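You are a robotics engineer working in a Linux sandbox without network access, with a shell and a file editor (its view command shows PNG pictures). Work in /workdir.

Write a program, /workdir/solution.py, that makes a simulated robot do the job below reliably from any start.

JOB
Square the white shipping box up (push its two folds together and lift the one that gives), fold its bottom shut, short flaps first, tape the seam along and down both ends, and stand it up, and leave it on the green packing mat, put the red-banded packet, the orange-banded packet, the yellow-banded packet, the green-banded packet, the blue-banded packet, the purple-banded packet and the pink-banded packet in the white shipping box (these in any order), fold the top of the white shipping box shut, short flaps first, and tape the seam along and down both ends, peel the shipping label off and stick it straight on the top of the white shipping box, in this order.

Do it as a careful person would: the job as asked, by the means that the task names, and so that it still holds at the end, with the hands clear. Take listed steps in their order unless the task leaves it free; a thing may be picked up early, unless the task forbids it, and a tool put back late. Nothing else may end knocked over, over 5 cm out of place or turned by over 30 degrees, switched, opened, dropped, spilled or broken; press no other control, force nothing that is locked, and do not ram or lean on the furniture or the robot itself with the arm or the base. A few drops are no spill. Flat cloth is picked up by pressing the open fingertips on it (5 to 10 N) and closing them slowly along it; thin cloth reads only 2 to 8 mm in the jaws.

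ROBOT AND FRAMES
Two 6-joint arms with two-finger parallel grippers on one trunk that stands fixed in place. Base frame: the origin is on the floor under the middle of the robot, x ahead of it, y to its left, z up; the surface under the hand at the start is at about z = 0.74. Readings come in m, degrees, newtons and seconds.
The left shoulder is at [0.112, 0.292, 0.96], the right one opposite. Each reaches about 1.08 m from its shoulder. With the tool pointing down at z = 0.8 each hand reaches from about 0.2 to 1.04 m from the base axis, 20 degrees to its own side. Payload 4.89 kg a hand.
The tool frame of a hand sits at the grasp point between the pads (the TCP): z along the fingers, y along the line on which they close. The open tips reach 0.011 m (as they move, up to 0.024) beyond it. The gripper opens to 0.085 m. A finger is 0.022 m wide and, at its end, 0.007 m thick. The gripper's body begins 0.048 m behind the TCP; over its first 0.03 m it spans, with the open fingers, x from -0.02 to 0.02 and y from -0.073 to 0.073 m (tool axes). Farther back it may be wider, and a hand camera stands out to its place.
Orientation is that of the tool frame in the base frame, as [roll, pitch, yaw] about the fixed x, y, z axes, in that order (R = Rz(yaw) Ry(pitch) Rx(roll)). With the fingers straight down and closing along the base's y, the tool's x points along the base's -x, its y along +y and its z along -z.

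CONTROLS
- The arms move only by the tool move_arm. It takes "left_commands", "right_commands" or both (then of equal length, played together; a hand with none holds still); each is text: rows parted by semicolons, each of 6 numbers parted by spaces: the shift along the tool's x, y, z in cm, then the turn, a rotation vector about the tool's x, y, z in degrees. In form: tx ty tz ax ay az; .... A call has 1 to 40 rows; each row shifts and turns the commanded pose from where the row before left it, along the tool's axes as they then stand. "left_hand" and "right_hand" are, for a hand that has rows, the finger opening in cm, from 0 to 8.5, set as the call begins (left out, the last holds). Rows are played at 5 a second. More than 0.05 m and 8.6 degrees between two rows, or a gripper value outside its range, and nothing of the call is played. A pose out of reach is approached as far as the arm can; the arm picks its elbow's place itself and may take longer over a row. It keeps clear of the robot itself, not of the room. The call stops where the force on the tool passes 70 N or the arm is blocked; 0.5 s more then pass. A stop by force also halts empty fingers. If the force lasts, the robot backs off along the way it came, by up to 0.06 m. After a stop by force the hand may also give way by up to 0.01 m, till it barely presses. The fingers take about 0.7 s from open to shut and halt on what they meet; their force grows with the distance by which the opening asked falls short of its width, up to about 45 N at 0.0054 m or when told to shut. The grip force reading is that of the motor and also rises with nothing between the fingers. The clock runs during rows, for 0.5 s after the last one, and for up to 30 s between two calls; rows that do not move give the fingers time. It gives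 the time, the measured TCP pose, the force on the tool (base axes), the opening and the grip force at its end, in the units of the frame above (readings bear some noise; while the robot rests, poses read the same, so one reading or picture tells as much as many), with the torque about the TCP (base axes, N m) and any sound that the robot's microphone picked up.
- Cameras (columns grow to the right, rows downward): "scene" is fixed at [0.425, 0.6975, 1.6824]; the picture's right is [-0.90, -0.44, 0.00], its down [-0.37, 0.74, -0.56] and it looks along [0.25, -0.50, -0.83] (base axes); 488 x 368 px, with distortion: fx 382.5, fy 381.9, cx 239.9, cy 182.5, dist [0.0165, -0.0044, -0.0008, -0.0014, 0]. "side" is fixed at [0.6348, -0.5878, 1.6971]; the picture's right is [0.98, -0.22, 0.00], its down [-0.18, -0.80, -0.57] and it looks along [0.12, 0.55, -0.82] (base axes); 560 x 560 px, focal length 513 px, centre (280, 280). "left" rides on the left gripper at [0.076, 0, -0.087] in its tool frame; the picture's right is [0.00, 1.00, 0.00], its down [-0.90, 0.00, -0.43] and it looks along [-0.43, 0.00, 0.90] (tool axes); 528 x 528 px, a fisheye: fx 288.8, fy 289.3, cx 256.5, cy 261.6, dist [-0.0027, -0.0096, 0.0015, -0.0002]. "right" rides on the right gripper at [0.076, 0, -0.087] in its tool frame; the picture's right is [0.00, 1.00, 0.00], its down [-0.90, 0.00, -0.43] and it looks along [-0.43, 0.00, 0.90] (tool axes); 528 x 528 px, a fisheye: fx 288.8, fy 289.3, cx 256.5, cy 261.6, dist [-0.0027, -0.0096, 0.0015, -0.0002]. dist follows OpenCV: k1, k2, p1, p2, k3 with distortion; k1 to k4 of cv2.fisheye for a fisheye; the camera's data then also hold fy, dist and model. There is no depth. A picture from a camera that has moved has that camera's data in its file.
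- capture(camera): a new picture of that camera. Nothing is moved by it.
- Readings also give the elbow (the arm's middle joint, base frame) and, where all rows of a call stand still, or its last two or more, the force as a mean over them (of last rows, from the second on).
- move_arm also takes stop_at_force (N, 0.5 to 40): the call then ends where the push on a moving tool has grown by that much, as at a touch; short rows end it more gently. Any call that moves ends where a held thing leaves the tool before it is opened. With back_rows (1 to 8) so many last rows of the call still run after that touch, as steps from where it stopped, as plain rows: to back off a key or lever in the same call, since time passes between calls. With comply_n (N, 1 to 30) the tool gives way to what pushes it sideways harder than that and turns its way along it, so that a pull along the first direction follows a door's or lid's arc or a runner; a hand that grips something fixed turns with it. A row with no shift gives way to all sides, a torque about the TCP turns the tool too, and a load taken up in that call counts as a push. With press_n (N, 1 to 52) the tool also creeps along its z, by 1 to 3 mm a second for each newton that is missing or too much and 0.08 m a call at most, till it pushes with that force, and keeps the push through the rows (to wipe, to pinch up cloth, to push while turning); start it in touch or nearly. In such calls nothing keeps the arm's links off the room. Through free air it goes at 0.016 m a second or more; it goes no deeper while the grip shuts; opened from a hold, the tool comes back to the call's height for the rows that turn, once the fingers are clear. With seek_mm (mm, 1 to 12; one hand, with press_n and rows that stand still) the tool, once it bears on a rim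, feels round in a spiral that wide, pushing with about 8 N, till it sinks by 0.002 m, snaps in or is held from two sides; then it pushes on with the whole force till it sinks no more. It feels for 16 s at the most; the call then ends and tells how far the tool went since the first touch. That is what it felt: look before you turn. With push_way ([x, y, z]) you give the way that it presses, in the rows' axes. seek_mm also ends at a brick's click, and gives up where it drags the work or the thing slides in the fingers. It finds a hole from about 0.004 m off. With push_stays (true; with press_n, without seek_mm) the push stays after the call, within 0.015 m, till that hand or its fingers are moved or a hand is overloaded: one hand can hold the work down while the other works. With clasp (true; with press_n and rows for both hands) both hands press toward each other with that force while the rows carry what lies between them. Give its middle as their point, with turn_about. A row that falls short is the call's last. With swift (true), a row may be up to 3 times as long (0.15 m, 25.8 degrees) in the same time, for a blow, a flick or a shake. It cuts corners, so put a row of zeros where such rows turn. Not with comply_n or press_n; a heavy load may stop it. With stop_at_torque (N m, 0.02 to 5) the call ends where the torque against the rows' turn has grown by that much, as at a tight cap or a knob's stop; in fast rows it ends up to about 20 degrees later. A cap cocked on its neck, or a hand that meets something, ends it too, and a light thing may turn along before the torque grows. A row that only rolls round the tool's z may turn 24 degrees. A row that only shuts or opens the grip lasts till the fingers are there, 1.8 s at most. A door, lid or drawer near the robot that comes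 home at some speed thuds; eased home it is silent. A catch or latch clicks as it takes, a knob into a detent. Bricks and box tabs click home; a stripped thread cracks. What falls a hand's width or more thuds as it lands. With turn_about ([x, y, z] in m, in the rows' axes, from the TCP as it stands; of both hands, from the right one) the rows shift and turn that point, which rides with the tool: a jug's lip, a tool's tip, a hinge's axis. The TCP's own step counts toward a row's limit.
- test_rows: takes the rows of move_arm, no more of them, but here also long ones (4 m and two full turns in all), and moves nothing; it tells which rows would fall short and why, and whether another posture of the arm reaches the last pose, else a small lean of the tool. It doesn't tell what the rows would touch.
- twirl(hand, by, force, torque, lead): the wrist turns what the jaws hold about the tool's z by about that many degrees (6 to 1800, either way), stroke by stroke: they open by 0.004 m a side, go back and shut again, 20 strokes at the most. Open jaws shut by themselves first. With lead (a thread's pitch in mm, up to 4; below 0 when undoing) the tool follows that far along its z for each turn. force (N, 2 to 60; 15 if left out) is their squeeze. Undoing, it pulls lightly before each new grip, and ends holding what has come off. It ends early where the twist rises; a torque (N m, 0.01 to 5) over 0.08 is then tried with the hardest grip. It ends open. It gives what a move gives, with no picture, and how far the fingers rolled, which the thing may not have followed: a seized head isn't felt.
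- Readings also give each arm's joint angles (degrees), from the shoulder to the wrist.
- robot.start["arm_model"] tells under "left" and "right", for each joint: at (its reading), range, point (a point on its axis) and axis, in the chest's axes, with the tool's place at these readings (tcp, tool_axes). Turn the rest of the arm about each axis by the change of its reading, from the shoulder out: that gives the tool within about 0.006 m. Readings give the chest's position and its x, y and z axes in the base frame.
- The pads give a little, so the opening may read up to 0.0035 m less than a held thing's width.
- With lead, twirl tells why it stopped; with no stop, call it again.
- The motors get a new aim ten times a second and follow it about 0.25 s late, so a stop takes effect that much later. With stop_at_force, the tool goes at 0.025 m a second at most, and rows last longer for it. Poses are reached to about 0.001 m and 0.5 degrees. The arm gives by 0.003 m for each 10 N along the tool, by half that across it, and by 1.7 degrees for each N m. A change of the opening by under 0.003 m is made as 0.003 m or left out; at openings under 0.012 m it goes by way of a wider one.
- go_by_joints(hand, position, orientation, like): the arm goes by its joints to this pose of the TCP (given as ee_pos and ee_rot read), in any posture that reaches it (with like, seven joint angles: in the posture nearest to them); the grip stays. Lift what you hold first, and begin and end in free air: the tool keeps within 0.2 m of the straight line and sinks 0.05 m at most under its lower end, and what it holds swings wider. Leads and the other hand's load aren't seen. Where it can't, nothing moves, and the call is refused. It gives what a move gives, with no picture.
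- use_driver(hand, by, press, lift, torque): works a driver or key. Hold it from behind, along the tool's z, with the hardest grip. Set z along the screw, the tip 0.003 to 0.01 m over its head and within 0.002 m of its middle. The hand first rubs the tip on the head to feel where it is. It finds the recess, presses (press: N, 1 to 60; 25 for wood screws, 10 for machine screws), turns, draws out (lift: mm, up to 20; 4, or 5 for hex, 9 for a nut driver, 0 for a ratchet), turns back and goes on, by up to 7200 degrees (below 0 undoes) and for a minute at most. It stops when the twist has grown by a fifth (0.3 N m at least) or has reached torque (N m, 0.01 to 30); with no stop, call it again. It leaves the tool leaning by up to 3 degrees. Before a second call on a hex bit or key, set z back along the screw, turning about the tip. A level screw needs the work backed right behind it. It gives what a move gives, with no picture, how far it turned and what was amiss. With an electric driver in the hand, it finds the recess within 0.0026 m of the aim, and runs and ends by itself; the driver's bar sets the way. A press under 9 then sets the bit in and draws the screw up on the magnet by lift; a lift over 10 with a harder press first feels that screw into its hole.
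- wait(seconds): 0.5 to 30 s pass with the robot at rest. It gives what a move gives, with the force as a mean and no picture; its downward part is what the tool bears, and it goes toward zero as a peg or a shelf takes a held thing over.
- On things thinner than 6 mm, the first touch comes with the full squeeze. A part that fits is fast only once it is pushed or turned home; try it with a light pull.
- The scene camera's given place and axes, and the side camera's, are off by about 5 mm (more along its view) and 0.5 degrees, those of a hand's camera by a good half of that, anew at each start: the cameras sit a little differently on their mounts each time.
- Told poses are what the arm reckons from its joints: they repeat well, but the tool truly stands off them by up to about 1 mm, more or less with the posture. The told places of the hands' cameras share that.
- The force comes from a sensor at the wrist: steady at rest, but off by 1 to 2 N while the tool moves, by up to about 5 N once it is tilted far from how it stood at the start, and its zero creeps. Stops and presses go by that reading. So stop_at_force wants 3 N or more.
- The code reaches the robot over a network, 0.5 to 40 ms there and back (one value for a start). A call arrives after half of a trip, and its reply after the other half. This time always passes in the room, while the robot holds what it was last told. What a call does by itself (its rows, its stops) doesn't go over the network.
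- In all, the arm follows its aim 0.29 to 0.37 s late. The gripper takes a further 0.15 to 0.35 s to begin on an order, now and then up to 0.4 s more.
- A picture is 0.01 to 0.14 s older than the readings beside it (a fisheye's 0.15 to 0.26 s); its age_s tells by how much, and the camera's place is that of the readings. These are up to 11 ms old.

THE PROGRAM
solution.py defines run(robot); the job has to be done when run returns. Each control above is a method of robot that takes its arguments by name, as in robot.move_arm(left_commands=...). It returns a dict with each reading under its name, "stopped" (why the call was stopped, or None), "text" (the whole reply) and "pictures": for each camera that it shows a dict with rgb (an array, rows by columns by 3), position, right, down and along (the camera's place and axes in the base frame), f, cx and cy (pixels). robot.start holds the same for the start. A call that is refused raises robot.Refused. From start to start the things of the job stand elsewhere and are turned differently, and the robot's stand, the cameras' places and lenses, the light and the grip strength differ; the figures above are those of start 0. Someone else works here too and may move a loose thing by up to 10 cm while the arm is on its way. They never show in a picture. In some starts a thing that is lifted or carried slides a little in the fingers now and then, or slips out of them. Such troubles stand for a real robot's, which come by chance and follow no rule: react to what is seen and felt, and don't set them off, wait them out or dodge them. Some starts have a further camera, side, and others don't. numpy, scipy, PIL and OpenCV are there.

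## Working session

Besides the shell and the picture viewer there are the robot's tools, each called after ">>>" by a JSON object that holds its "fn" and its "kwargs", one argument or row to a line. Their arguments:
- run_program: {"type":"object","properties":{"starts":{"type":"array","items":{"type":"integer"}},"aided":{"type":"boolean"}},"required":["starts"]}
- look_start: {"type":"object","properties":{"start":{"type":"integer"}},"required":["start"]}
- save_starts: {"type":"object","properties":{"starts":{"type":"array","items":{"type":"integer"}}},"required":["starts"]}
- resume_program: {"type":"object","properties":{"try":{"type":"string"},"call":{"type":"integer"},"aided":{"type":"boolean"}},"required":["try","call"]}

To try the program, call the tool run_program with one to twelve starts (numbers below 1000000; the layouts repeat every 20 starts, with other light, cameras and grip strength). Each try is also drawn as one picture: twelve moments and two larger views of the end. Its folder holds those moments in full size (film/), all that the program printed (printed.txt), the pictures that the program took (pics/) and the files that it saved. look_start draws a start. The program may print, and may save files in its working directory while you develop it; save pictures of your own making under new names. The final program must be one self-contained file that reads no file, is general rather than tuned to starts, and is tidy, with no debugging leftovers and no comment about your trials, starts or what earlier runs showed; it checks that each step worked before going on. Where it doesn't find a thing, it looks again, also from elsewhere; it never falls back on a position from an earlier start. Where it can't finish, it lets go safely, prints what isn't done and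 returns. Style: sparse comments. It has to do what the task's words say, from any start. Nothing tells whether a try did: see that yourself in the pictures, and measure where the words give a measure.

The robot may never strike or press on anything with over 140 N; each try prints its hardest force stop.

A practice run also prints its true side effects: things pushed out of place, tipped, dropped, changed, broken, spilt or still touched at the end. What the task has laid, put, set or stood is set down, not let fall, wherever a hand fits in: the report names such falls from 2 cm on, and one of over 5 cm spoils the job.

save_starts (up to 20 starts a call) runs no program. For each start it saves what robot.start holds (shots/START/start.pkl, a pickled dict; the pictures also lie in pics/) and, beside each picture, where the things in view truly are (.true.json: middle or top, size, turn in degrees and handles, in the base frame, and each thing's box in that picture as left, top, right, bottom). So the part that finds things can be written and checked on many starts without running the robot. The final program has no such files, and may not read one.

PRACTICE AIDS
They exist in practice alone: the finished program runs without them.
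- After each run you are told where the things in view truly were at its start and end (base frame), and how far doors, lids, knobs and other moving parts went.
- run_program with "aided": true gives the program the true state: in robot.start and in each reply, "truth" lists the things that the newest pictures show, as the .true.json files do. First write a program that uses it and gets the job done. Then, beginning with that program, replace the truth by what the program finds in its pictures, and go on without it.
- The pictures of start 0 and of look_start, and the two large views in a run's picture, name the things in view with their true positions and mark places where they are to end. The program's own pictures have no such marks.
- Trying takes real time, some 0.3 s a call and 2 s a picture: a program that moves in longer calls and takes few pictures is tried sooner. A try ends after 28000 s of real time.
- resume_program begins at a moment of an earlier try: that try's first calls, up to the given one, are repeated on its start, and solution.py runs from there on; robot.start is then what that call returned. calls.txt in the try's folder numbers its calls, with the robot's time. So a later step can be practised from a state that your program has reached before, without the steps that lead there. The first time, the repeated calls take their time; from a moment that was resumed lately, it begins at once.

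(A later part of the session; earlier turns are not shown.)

View /workdir/v/m.png

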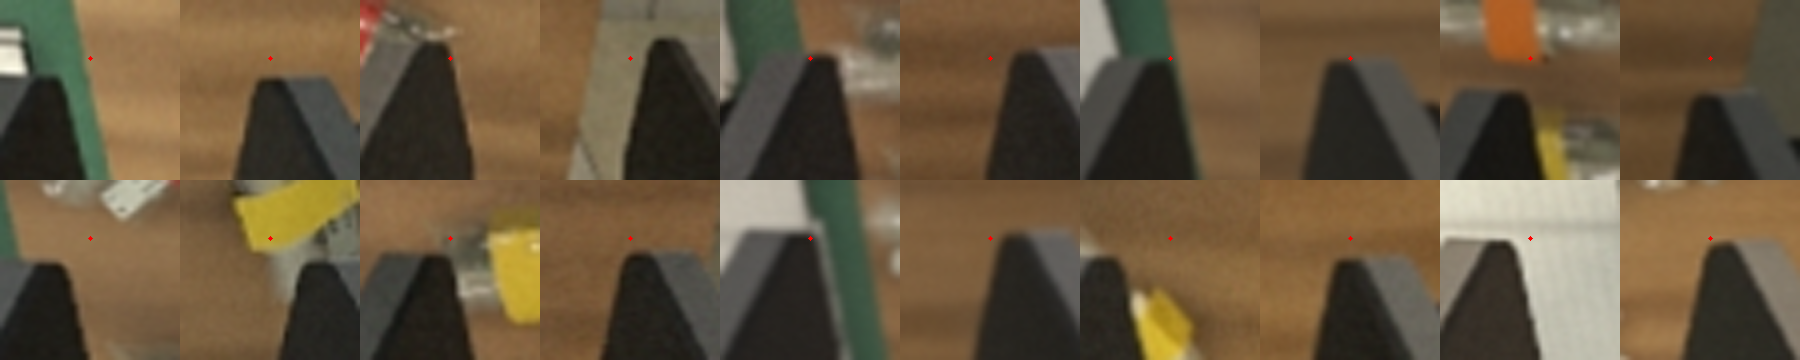

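```bash
cd /workdir && ls && wc -l src/*.py dev/*.py && cat solution.py && cat dev/job.py
```

```text
dev
pics
runs
shots
solution.py
src
start0
v
  147 src/a_geometry.py
  140 src/b_arms.py
  157 src/c_views.py
  195 src/d_eyes.py
  131 src/e_box.py
  105 src/f_tape.py
   50 src/g_packets.py
   48 src/h_label.py
  100 src/z_job.py
  139 dev/base.py
   28 dev/col.py
   21 dev/job.py
   28 dev/kin.py
   11 dev/logs.py
   44 dev/mock.py
   45 dev/mockrun.py
   18 dev/mont.py
   15 dev/ortho.py
   12 dev/show.py
   75 dev/steps.py
   55 dev/truth_eyes.py
 1564 total
import sys; sys.path.insert(0,'/workdir/dev')
import job
from job import *
from truth_eyes import TruthEyes
def run(robot):
    J=Job(robot); J.eyes=TruthEyes(J.arms); a=J.arms
    P=a.press
    def press(hand,way,force,give,idle,reach):
        g=P(hand,way,force,give,idle,reach)
        if J.shape is not FLAT and hand=='right':
            r=apply(inv(J.box)@a.pose('right')@inv(job.GUN_GRASP),ROLLER); f=J.box[:3,:3].T@(a.force(hand)-idle); w=a.opening(hand)
            if abs(r[1])>0.11: 
                snap(a,'right'); t=things(a).get('blue tape gun')
            else: t=None
            print('%.1f'%(g*1000),f.round(0),(r*1000).round(),'w%.1f'%(w*1000),a.sounds,t and (apply(job.GUN_GRASP@inv(a.pose('right')),t['centre'])*1000).round()); a.sounds.clear()
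        return g
    a.press=press
    for name,step in J.steps():
        print('==',name,round(J.arms.reply['clock']),a.reply['right_grip_force']); J.arms.sounds.clear()
        try: step()
        except Trouble as t: print('TROUBLE',t); break
    J.arms.back_off(); J.arms.rest()
import glob
import numpy as np
np.set_printoptions(precision=4,suppress=True,linewidth=200)
def trace(*a): print(*[np.round(v,4) if isinstance(v,(np.ndarray,float)) else v for v in a])
for _f in sorted(glob.glob('/workdir/src/*.py')): exec(compile(open(_f).read(),_f,'exec'))
def things(arms): return {t['name'].replace('white shipping ',''):t for t in arms.reply.get('truth',[])}
def tell(arms,tag=''):
    th=things(arms)
    o=' '.join('%s=%.0f'%(''.join(w[0] for w in n.split()[1:]).upper()+('k' if 'back' in n else ''),t['now']) for n,t in sorted(th.items()) if 'now' in t and abs(t['now'])>0.6)
    for k in('box','box inside'):
        if k in th: o+=' %s %s %s'%(k,th[k].get('centre',th[k].get('top')),th[k]['yaw'])
    print('%s t=%.0f'%(tag,arms.reply['clock']),o)
def snap(arms,c='side'):
    r=arms.robot.capture(camera=c); arms.reply=dict(arms.reply,truth=r.get('truth',[])); return r

def true_mat(arms): return things(arms)['green packing mat']['top'][:2]
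def true_flat(arms):
    t=things(arms)['box']; M=planar(*t['centre'][:2],TABLE,t['yaw']+90); return M@frame([0,-0.085,0])
def true_box(arms,z):
    t=things(arms)['box inside']; return planar(*t['top'][:2],z,wrap(t['yaw']+90,180))
def true_gun(t): return planar(*t['centre'][:2],TABLE+GUN_HEIGHT,t['yaw'])@frame([-0.091,-0.0185,0])
```

```bash
cd /workdir && cat src/a_geometry.py src/b_arms.py
```

```text
import re

import cv2
import numpy as np
from scipy.optimize import least_squares
from scipy.spatial.transform import Rotation

X, Y, Z = np.eye(3)
SIDE = {'left': 1, 'right': -1}
TABLE = 0.74
CLEAR = TABLE + 0.27

# The box, from the middle of its walls: half length, half width, half height, height of the shut face.
HALF_L, HALF_W, HALF_H, LID = 0.1335, 0.0885, 0.0505, 0.0525
FLAP = 0.086
OPEN_END = HALF_H + FLAP
FLAT_HALF = 0.217

# The tape gun as it lies: origin in its handle, x toward its head, z up.
ROLLER, ROLLER_RADIUS = np.array([0.2325, -0.0355, 0]), 0.012
ROLL, ROLL_RADIUS = np.array([0.125, 0.026, 0.024]), 0.055
GUN_HEIGHT = 0.029


class Trouble(Exception):
    """A step has failed."""


# ---------------------------------------------------------------- geometry

def sin(deg):
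    return np.sin(np.radians(deg))


def cos(deg):
    return np.cos(np.radians(deg))


def wrap(deg, period=360):
    return (deg + period / 2) % period - period / 2


def unit(v):
    v = np.asarray(v, float)
    return v / np.linalg.norm(v, axis=-1, keepdims=True)


def rot(axis, deg):
    return cv2.Rodrigues(unit(axis) * np.radians(deg))[0]


def frame(p=(0, 0, 0), R=np.eye(3)):
    M = np.eye(4)
    M[:3, :3], M[:3, 3] = R, p
    return M


def planar(x, y, z, yaw):
    return frame([x, y, z], rot(Z, yaw))


def yaw_of(M):
    return np.degrees(np.arctan2(M[1, 0], M[0, 0]))


def inv(M):
    return frame(-M[:3, :3].T @ M[:3, 3], M[:3, :3].T)


def apply(M, points):
    return np.asarray(points, float) @ M[:3, :3].T + M[:3, 3]


def shifted(M, by):
    return frame(by) @ M


def turn_between(A, B):
    return Rotation.from_matrix(A[:3, :3].T @ B[:3, :3]).as_rotvec(degrees=True)


def gap(A, B):
    return np.linalg.norm(A[:3, 3] - B[:3, 3]), np.linalg.norm(turn_between(A, B))


def tool(p, z, x):
    z = unit(z)
    y = unit(np.cross(z, x))
    return frame(p, np.c_[np.cross(y, z), y, z])


def fingertips(p, z, x, opening=0.0):
    """Tool pose that puts the middle of the fingertips at p."""
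    return tool(np.asarray(p, float) - (0.024 - 0.013 * (opening / 0.085) ** 2.2) * unit(z), z, x)


def touching(p, normal, z, x, out=0.0):
    """Tool pose whose shut fingertips touch a surface at p with their leading edge."""
    R = tool(p, z, x)[:3, :3]
    return fingertips(p + normal * (out + np.abs(normal @ R) @ [0.011, 0.007, 0]), z, x)


def wrist(hand, p, z):
    """The arm's stretch (1 when straight) and its wrist's axes for a tool at p along z."""
    c = p - 0.242 * z - [0.06, 0.42 * SIDE[hand], 0.96]
    heading = np.arctan2(c[1], c[0]) + SIDE[hand] * np.arcsin(min(1, 0.126 / np.hypot(c[0], c[1])))
    across = np.array([-np.sin(heading), np.cos(heading), 0])
    bend = unit(np.cross(z, across))
    joint = c - 0.1 * bend + 0.126 * SIDE[hand] * across
    return np.linalg.norm(joint) / 0.817, bend, across


def roll_of(hand, P):
    """The last joint's angle at tool pose P."""
    z, x = P[:3, 2], P[:3, 0]
    zero = -wrist(hand, P[:3, 3], z)[1]
    return np.degrees(np.arctan2(np.cross(zero, x) @ z, zero @ x))


def in_reach(hand, P):
    stretch, _, across = wrist(hand, P[:3, 3], P[:3, 2])
    return 0.25 < stretch < 0.985 and abs(roll_of(hand, P)) < 173 and abs(across @ P[:3, 2]) < 0.95


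def within_reach(hand, P):
    """P, drawn toward the shoulder as far as the arm's length requires."""
    inward = unit([0.06 - P[0, 3], 0.42 * SIDE[hand] - P[1, 3], 0])
    while wrist(hand, P[:3, 3], P[:3, 2])[0] > 0.975:
        P = shifted(P, 0.005 * inward)
    return P


def raised(hand, P, height):
    return within_reach(hand, shifted(P, (height - P[2, 3]) * Z)) if P[2, 3] < height else P


def blend(hand, A, B, s):
    """A pose between A and B; wide turns go the way that the last joint can."""
    p = A[:3, 3] + s * (B[:3, 3] - A[:3, 3])
    turn = turn_between(A, B)
    if np.linalg.norm(turn) < 30:
        return frame(p, A[:3, :3] @ cv2.Rodrigues(np.radians(turn) * s)[0])
    z = unit(A[:3, 2] + s * (B[:3, 2] - A[:3, 2]))
    roll = roll_of(hand, A) + s * (roll_of(hand, B) - roll_of(hand, A))
    return tool(p, z, rot(z, roll) @ -wrist(hand, p, z)[1])


# ---------------------------------------------------------------- arms

class Arms:
    def __init__(self, robot):
        self.robot = robot
        self.reply = robot.start
        self.aim = {hand: self.pose(hand) for hand in SIDE}
        self.sounds = []

    def pose(self, hand):
        R = Rotation.from_euler('xyz', self.reply[hand + '_ee_rot'], degrees=True).as_matrix()
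        return frame(self.reply[hand + '_ee_pos'], R)

    def force(self, hand):
        return np.array(self.reply[hand + '_wrist_force'])

    def opening(self, hand):
        return self.reply[hand + '_gripper_width']

    def take(self, reply):
        self.reply = reply
        for line in re.findall(r'heard: (.*)', reply['text']):
            self.sounds += re.findall(r'\w+', line)

    def wait(self, seconds):
        self.take(self.robot.wait(seconds=seconds))

    def rows(self, ways, step, turn):
        last = {hand: self.aim[hand] for hand in ways}
        rows = []
        for i in range(max(map(len, ways.values()))):
            goal = {hand: way[min(i, len(way) - 1)] for hand, way in ways.items()}
            if rows and all(np.allclose(last[hand], goal[hand]) for hand in ways):
                continue
            count = 1
            while True:
                part = [{hand: blend(hand, last[hand], goal[hand], k / count) for hand in ways}
                        for k in range(count + 1)]
                excess = max(np.max(np.divide(gap(a[hand], b[hand]), (step, turn)))
                             for a, b in zip(part, part[1:]) for hand in ways)
                if excess <= 1.001:
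                    break
                count = max(count + 1, int(np.ceil(count * excess - 0.001)))
            rows += part[1:]
            last = goal
        return rows

    def text(self, hand, rows):
        poses = [self.aim[hand]] + [row[hand] for row in rows]
        return ';'.join(' '.join('%.4f' % v for v in (*(inv(a) @ b)[:3, 3] * 100, *turn_between(a, b)))
                        for a, b in zip(poses, poses[1:]))

    def move(self, ways, step=0.04, turn=7.5, grip=None, still=0, touch=None, carrying=False):
        """Play the hands together through their waypoints. True if a touch of that many newtons ended it."""
        ways = {hand: [way] if isinstance(way, np.ndarray) else list(way) for hand, way in ways.items()}
        rows = self.rows(ways, step, turn)
        rows += rows[-1:] * still
        while rows:
            part = rows[:40]
            call = {hand + '_commands': self.text(hand, part) for hand in ways}
            call.update({hand + '_hand': 100 * grip for hand in ways if grip is not None})
            if touch:
                call['stop_at_force'] = touch
            self.take(self.robot.move_arm(**call))
            stopped = self.reply['stopped']
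            short = 'out of reach' in self.reply['text']
            for hand in ways:
                self.aim[hand] = self.pose(hand) if stopped or short else part[-1][hand]
            if stopped and 'held thing' in stopped:
                if carrying:
                    raise Trouble('the load slipped out of the fingers')
                row = int(re.search(r'row (\d+)', stopped).group(1))
                rows = self.rows({hand: [r[hand] for r in rows[row - 1:]] for hand in ways}, step, turn)
            elif stopped and touch and 'blocked' not in stopped:
                return True
            elif stopped:
                raise Trouble(stopped)
            elif short and any(gap(self.aim[hand], part[-1][hand])[0] > 0.004 for hand in ways):
                raise Trouble('a pose is out of reach')
            else:
                rows = rows[40:]
        return False

    def go(self, hand, way, **options):
        return self.move({hand: way}, **options)

    def shift(self, hands, by, **options):
        return self.move({hand: shifted(self.aim[hand], by) for hand in hands}, **options)

    def grip(self, hand, opening):
        self.go(hand, self.aim[hand], grip=opening, still=5)

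    def press(self, hand, way, force, give, idle, reach):
        """Advance along way until the push against it has grown from idle to force; give is in m per newton."""
        gone = 0.0
        for _ in range(12):
            missing = force - (idle - self.force(hand)) @ unit(way)
            if abs(missing) < max(0.9, 0.1 * force):
                break
            stride = np.clip(missing * give, -0.006, 0.006)
            if gone + stride > reach:
                raise Trouble('the %s hand met nothing to press on' % hand)
            gone += stride
            self.shift([hand], unit(way) * stride, still=3)
        return gone

    def travel(self, goals, **options):
        """Through free air: hands that are low rise first, and come down last."""
        ways = {hand: [raised(hand, self.aim[hand], CLEAR), raised(hand, goal, CLEAR), goal]
                for hand, goal in goals.items()}
        self.move(ways, **options)

    def lower(self, goals, touch, step=0.005, **options):
        """A guarded move. True if it got there; a touch counts only when it comes again at the same place."""
        def left():
            return max(gap(self.aim[hand], goal)[0] for hand, goal in goals.items())

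        best = np.inf
        while self.move(goals, step=step, touch=touch, **options):
            if left() > best - 0.003:
                return False
            best = left()
        return True

    def descend(self, goals, touch=10):
        if not self.lower(goals, touch, still=2):
            raise Trouble('a hand met something on its way down')

    def back_off(self):
        self.move({hand: within_reach(hand, shifted(self.aim[hand] @ frame(-0.03 * Z), 0.05 * Z)) for hand in SIDE},
                  step=0.015)

    @staticmethod
    def rest_pose(hand):
        return tool([0.48, 0.42 * SIDE[hand], 1.1], -Z, -X)

    def rest(self, hands=SIDE, grip=None):
        self.travel({hand: self.rest_pose(hand) for hand in hands}, grip=grip)
```

```bash
cd /workdir && cat src/c_views.py src/d_eyes.py
```

```text
# ---------------------------------------------------------------- pictures

CAMERA = frame([0.076, 0, -0.087], rot(Y, -25.5) @ rot(Z, 90))


def looking(hand, eye, target, up):
    """Tool pose whose camera looks from eye at target, or from as near to eye as the arm reaches."""
    eye = np.array(eye, float)
    for _ in range(4):
        z = unit(target - eye)
        x = unit(np.cross(z, up))
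        pose = frame(eye, np.c_[x, np.cross(z, x), z]) @ inv(CAMERA)
        eye += (within_reach(hand, pose) - pose)[:3, 3]
    return within_reach(hand, pose)


def above(value, limit, width):
    """A soft test, from -1 to 1."""
    return np.clip((value - limit) / width, -1, 1)


class View:
    """A picture of a hand's fisheye camera, straightened, with the box's white as (1, 1, 1)."""
    FOCAL, HALF = 260, 350

    def __init__(self, picture, white, opening):
        self.eye = np.array(picture['position'])
        self.axes = Rotation.from_matrix(np.c_[picture['right'], picture['down'], picture['along']]).as_matrix()
        v, u = np.mgrid[-self.HALF:self.HALF, -self.HALF:self.HALF] / self.FOCAL
        self.rays = np.dstack([u, v, np.ones_like(u)]) @ self.axes.T
        off = np.hypot(u, v) + 1e-9
        angle = np.arctan(off)
        bend = angle * np.polyval([*picture['dist'][::-1], 1], angle ** 2) / off
        u, v = u * bend, v * bend
        column, row = np.float32([u * picture['f'] + picture['cx'], v * picture['fy'] + picture['cy']])
        beside_tips = abs(u) - 4.2 * opening
        fingers = v > np.interp(beside_tips, [-0.17, -0.12, 0.13, 0.22], [0.55, 0.09, 0.09, 0.27])
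        edge = len(picture['rgb']) - 2
        self.seen = ~fingers & (angle < 0.93) & (np.minimum(column, row) > 1) & (np.maximum(column, row) < edge)
        rgb = cv2.GaussianBlur(np.float32(picture['rgb'] / white), (0, 0), 0.7)
        self.rgb = cv2.remap(rgb, column, row, cv2.INTER_LINEAR)
        self.hue, self.saturation, self.value = cv2.split(cv2.cvtColor(self.rgb, cv2.COLOR_RGB2HSV))

    def pixels(self, points):
        q = (points - self.eye) @ self.axes
        return q[..., :2] / np.maximum(q[..., 2:], 0.01) * self.FOCAL + self.HALF

    def on(self, plane, where=slice(None)):
        """Where the pixels' rays meet a plane, in its own x and y."""
        eye, rays = apply(inv(plane), self.eye), self.rays[where] @ plane[:3, :3]
        return eye[:2] + rays[..., :2] * eye[2] / np.maximum(-rays[..., 2:], 1e-3)

    def tint(self, hue, spread, saturation):
        """Above zero where the picture has that colour."""
        near = above(spread, abs(wrap(self.hue - hue)), 4)
        return np.minimum.reduce([near, above(self.saturation, saturation, 0.07), above(self.value, 0.1, 0.03)])

    def cover(self, shape, pose):
        mask = np.zeros(self.seen.shape, np.uint8)
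        for part in shape:
            hull = cv2.convexHull(np.int32(self.pixels(apply(pose, part)) * 16))
            cv2.fillConvexPoly(mask, hull, 1, cv2.LINE_8, 4)
        return mask

    def blobs(self, mask, plane):
        """The outlines of a mask's patches on a plane, the largest first."""
        contours = cv2.findContours(np.uint8(mask & self.seen), cv2.RETR_EXTERNAL, cv2.CHAIN_APPROX_NONE)[0]
        outlines = [np.float32(self.on(plane, (c[:, 0, 1], c[:, 0, 0]))) for c in contours if len(c) > 12]
        return sorted(outlines, key=cv2.contourArea, reverse=True)


class Evidence:
    """Views with a map each: 1 where the thing shows, -1 where something else does, 0 where one can't tell."""

    def __init__(self, views, judge):
        self.maps = [(view, np.float32(judge(view) * view.seen)) for view in views]

    def score(self, shape, pose):
        return sum(cv2.sumElems(cv2.copyTo(votes, view.cover(shape, pose)))[0] for view, votes in self.maps)

    def contrast(self, shape, pose):
        """From -1 to 1: how well the outline of the shape follows that of the thing."""
        agreeing = voting = 0
        for view, votes in self.maps:
            mask, brush = view.cover(shape, pose), np.ones((13, 13), np.uint8)
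            band = (cv2.dilate(mask, brush) - cv2.erode(mask, brush)) * (2.0 * mask - 1)
            agreeing += np.sum(band * votes)
            voting += np.sum(abs(band * votes))
        return agreeing / (voting + 50)

    def fit(self, shape, guess, span=0.0, turns=(0,), axis=Z):
        """The best pose, sliding across the guess's axis and turning about it: over a grid, then in ever finer steps."""
        def pose(p):
            return guess @ frame(p[0] * X + p[1] * np.cross(axis, X), rot(axis, p[2]))

        def merit(p):
            return self.score(shape, pose(p)) - 8000 * np.hypot(p[0], p[1])

        offsets = np.linspace(-span, span, 2 * int(span / 0.03) + 1)
        best = max((np.array([x, y, turn]) for x in offsets for y in offsets for turn in turns), key=merit)
        top = merit(best)
        steps = (np.array([step for step in np.ndindex(3, 3, 3) if step != (1, 1, 1)]) - 1) * [0.008, 0.008, 4]
        while steps[:, 0].max() > 0.0004:
            before = top
            for step in steps:
                while (tried := merit(best + step)) > top:
                    best, top = best + step, tried
            if top == before:
                steps /= 2
        return pose(best)


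def white_of(picture):
    """The colour of the flat box in the middle of a picture; the table's wood stands in for overexposed channels."""
    middle = picture['rgb'][194:334, 194:334].reshape(-1, 3)
    white = np.median(middle[middle.sum(1) >= np.percentile(middle.sum(1), 70)], axis=0)
    colours = np.float32(picture['rgb']).reshape(-1, 3)
    wood = colours[colours[:, 0] > 1.5 * colours[:, 2] + 10]
    if white.max() > 248 and len(wood):
        by_wood = np.median(wood, axis=0) / [0.66, 0.519, 0.375]
        white = np.where(white > 248, np.maximum(white, by_wood * white[2] / by_wood[2]), white)
    return white


# ---------------------------------------------------------------- shapes, as lists of convex parts

def block(xs, ys, zs):
    return np.array([[x, y, z] for x in xs for y in ys for z in zs])


def standing(depth, short, long):
    """The box with its upper flaps at these angles; depth is from the middle of its walls to the table."""
    parts = [block((-HALF_W, HALF_W), (-HALF_L, HALF_L), (-depth, HALF_H))]
    for turn, out, half, angle in ((0, HALF_W, 0.13, long), (90, HALF_L, 0.085, short)):
        flap = apply(frame([out, 0, HALF_H], rot(Y, -angle)), block((-0.003, 0), (-half, half), (0, FLAP)))
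        parts += [flap @ rot(Z, turn), flap @ rot(Z, turn + 180)]
    return parts


def lying(far):
    return [block((-OPEN_END, far), (-HALF_L, HALF_L), (-HALF_W, HALF_W))]


def placed(shape, x, y, yaw):
    return planar(x, y, TABLE - np.vstack(shape)[:, 2].min(), yaw)


MAT = [block((-0.1725, 0.1725), (-0.235, 0.235), [0])]
FLAT = [block((-OPEN_END, OPEN_END), (-FLAT_HALF, FLAT_HALF), (0, 0.006))]
BAND = [block((-0.012, 0.012), (-0.0215, 0.0215), (0.004, 0.019))]
HUB = np.array([0.1275, 0.028, 0.025])
HUB_DISC = np.array([0.0355 * rot(Z, turn)[0] for turn in range(0, 360, 10)])
HANDLE = block((-0.059, 0.068), (-0.0105, 0.0105), (-0.014, 0.015)) - HUB
LABEL = [block((-0.06, 0.06), (-0.046, 0.046), [0])]
LABEL_HEIGHT = TABLE + 0.075


# ---------------------------------------------------------------- finding things

# Hue, its spread and the least saturation of each packet's band.
BANDS = {'red': (2, 12, 0.45), 'orange': (26, 10, 0.6), 'yellow': (52, 12, 0.45), 'green': (143, 25, 0.42),
         'blue': (217, 20, 0.35), 'purple': (268, 22, 0.27), 'pink': (330, 17, 0.2)}
ELSEWHERE = [(0, 0), (-0.1, 0.08), (0.1, -0.08), (-0.1, -0.12), (0.08, 0.12)]


def pale(view):
    return above(0.19, view.saturation, 0.07) * (view.value > 0.17)


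def gun_blue(view):
    return view.tint(218, 22, 0.24)


class Eyes:
    def __init__(self, arms):
        self.arms = arms
        self.white = {}
        self.mat = None

    def views(self, hands):
        views = []
        for hand in hands:
            picture = self.arms.robot.capture(camera=hand)['pictures'][hand]
            if self.mat is None:
                self.white[hand] = white_of(picture)
            views.append(View(picture, self.white[hand], self.arms.opening(hand)))
        return views

    def look_down(self, target, height, spread=0.22, back=0.03, hands=SIDE):
        """The cameras on the target, each from its own side."""
        self.arms.travel({hand: looking(hand, target + [-back, SIDE[hand] * spread, height],
                                        target - SIDE[hand] * 0.2 * spread * Y, SIDE[hand] * Y) for hand in hands},
                         grip=0.085, still=3)
        return self.views(hands)

    def search(self, what, find, target, *stance, **options):
        """Look at the target, then round it, till find gives an answer."""
        for x, y in ELSEWHERE:
            found = find(self.look_down(target + [x, y, 0], *stance, **options))
            if found is not None:
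                return found
        raise Trouble('%s is nowhere to be seen' % what)

    def on_table(self, view):
        return np.all(abs(view.on(self.mat)) < [0.178, 0.62], axis=-1)

    def box_evidence(self, views):
        """The floor and the leaflet are pale too, so pale counts only with the table behind it."""
        return Evidence(views, lambda view: np.minimum(pale(view), self.on_table(view)))

    def find_mat(self):
        middle = planar(0.77, 0, TABLE, 0)

        def judge(view):
            near = np.all(abs(view.on(middle)) < [0.35, 0.5], axis=-1)
            return near * (np.maximum(view.tint(150, 25, 0.2), 0) - np.maximum(view.tint(30, 20, 0.25), 0))

        def find(views):
            evidence = Evidence(views, judge)
            mat = evidence.fit(MAT, middle, 0.18)
            return planar(*mat[:3, 3], 0) if evidence.contrast(MAT, mat) > 0.5 else None

        self.mat = self.search('the mat', find, middle[:3, 3], 0.48, back=0.08)

    def find_box(self, options):
        """Of the shapes that the box may have, each with a guess at its pose, the one that it has, and its pose."""
        def find(views):
            evidence = self.box_evidence(views)
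            fits = [(shape, evidence.fit(shape, guess, 0.12, (0, -25, 25))) for shape, guess in options]
            shape, pose = max(fits, key=lambda fit: evidence.score(*fit) + 150 * (fit is fits[0]))
            return (shape, pose) if evidence.contrast(shape, pose) > 0.45 else None

        for _ in range(2):
            top = apply(options[0][1], np.vstack(options[0][0]))[:, 2].max()
            target = np.append(options[0][1][:2, 3], top)
            shape, pose = self.search('the box', find, target, np.interp(top - TABLE, [0, 0.19], [0.42, 0.29]))
            if shape is options[0][0] and gap(pose, options[0][1])[0] < 0.05:
                break
            options = [(shape, pose)] + [option for option in options if option[0] is not shape]
        return shape, pose

    def confirm_box(self, shape, box, hands=SIDE):
        distance, turn = gap(box, self.box_evidence(self.views(hands)).fit(shape, box, 0.06))
        if distance > 0.013 or turn > 6:
            raise Trouble('the box has moved')

    def tape_is_whole(self, box):
        views = self.look_down(box[:3, 3] + 0.03 * Z, 0.2, 0.32)
        for view, side in zip(views, SIDE.values()):
            seam = [[0, side * y, LID] for y in np.arange(0, 0.127, 0.006)]
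            end = [[0, side * HALF_L, LID - down] for down in np.arange(0.008, 0.043, 0.006)]
            column, row = np.clip(view.pixels(apply(box, seam + end)).T.round().astype(int), 0, 2 * View.HALF - 1)
            if view.tint(30, 20, 0.2)[row, column].min() < 0:
                return False
        return True

    def gun_in(self, views):
        plane = planar(*self.mat[:2, 3], TABLE + GUN_HEIGHT + HUB[2], 0)
        evidence = Evidence(views, gun_blue)
        for outline in views[0].blobs(gun_blue(views[0]) > 0, plane)[:4]:
            centre, radius = cv2.minEnclosingCircle(outline)
            if 0.03 < radius < 0.043 and cv2.contourArea(outline) > 0.0028:
                hub = evidence.fit([HUB_DISC, HANDLE], plane @ frame([*centre, 0]), turns=range(-180, 180, 6))
                if evidence.contrast([HANDLE], hub) > 0.4:
                    return hub @ frame(-HUB)
        return None

    def find_gun(self):
        self.arms.rest(['left'])
        return self.search('the tape gun', self.gun_in, apply(self.mat, [0.02, -0.31, 0.04]), 0.36, 0.04, 0.05, ['right'])

    def gun_below(self):
        return self.gun_in(self.views(['right']))

    def hold_on_gun(self, held):
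        """The tool's pose on the gun, which may have sagged or slid between the fingers."""
        evidence = Evidence(self.views(['right']), gun_blue)
        tool_pose = self.arms.pose('right')
        hub = evidence.fit([HUB_DISC], tool_pose @ inv(held) @ frame(HUB), 0.03, (-10, 0, 10), Y)
        if evidence.contrast([HUB_DISC], hub) < 0.5:
            raise Trouble('the tape gun is not in the hand as it should be')
        return frame(HUB) @ inv(hub) @ tool_pose

    @staticmethod
    def band_in(view, name, height, allowed):
        """The pose of the packet with that band, lying at that height and at a place that is allowed."""
        evidence = Evidence([view], lambda view: view.tint(*BANDS[name]))
        for outline in view.blobs(evidence.maps[0][1] > 0, planar(0, 0, height + 0.015, 0))[:6]:
            centre = outline.mean(axis=0)
            if 0.00035 < cv2.contourArea(outline) < 0.003 and allowed(np.append(centre, height)):
                return evidence.fit(BAND, planar(*centre, height, 0), turns=range(-90, 90, 10))
        return None

    def packets_in(self, view, names, box):
        def outside(place):
            toward_eye = [place + s * (view.eye - place) for s in np.linspace(0, 0.4, 30)]
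            hidden = np.all(abs(apply(inv(box), toward_eye)) < [HALF_W + 0.006, HALF_L + 0.006, OPEN_END], axis=1)
            return not hidden.any() and np.all(abs(place - self.mat[:3, 3] - 0.08 * X) < [0.3, 0.75, 1])

        poses = {name: self.band_in(view, name, TABLE, outside) for name in names}
        return {name: pose for name, pose in poses.items() if pose is not None}

    def find_packets(self, names, box):
        found = {}
        for x, y in ELSEWHERE + [(-0.05, -0.25), (0.08, -0.3)]:
            view, = self.look_down(apply(self.mat, [0.03 + x, 0.37 + y, 0]), 0.44, 0.02, 0.06, ['left'])
            found.update(self.packets_in(view, [name for name in names if name not in found], box))
            if len(found) == len(names):
                break
        return found

    def packet_below(self, name, box):
        return self.packets_in(self.views(['left'])[0], [name], box).get(name)

    def packets_inside(self, box):
        def inside(place):
            return np.all(abs(apply(inv(box), place)[:2]) < [HALF_W, HALF_L])

        view, = self.look_down(box[:3, 3], 0.33, 0.02, 0.0, ['left'])
        poses = {name: self.band_in(view, name, box[2, 3] + FLOOR, inside) for name in BANDS}
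        return {name: pose for name, pose in poses.items() if pose is not None}

    def label_in(self, views):
        """The label on its feeder, with x pointing away from its free end."""
        def paper(view):
            bright = np.minimum(above(0.16, view.saturation, 0.06), above(view.value, 0.62, 0.15))
            return cv2.morphologyEx(bright, cv2.MORPH_CLOSE, np.ones((9, 9), np.uint8))

        plane = planar(*self.mat[:2, 3], LABEL_HEIGHT, 0)
        evidence = Evidence(views, paper)
        for outline in views[0].blobs(evidence.maps[0][1] > 0, plane)[:8]:
            centre, size, _ = cv2.minAreaRect(outline)
            if np.all(abs(np.sort(size) - [0.096, 0.122]) < 0.018):
                label = evidence.fit(LABEL, plane @ frame([*centre, 0]), turns=range(-80, 81, 8))
                if evidence.contrast(LABEL, label) > 0.5:
                    return label
        return None

    def find_label(self):
        self.arms.rest(['left'])
        return self.search('the label', self.label_in, apply(self.mat, [0.05, -0.47, 0.075]), 0.3, 0.04, 0.08, ['right'])

    def label_below(self):
        return self.label_in(self.views(['right']))

    def label_is_on(self, spot):
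        """Whether the label's print shows there."""
        view, = self.look_down(spot[:3, 3], 0.22, 0.04, 0.05, ['left'])
        inside = np.all(abs(view.on(spot)) < [0.055, 0.04], axis=-1)
        return np.mean(view.value[inside] < 0.7 * np.median(view.value[inside])) > 0.04
```

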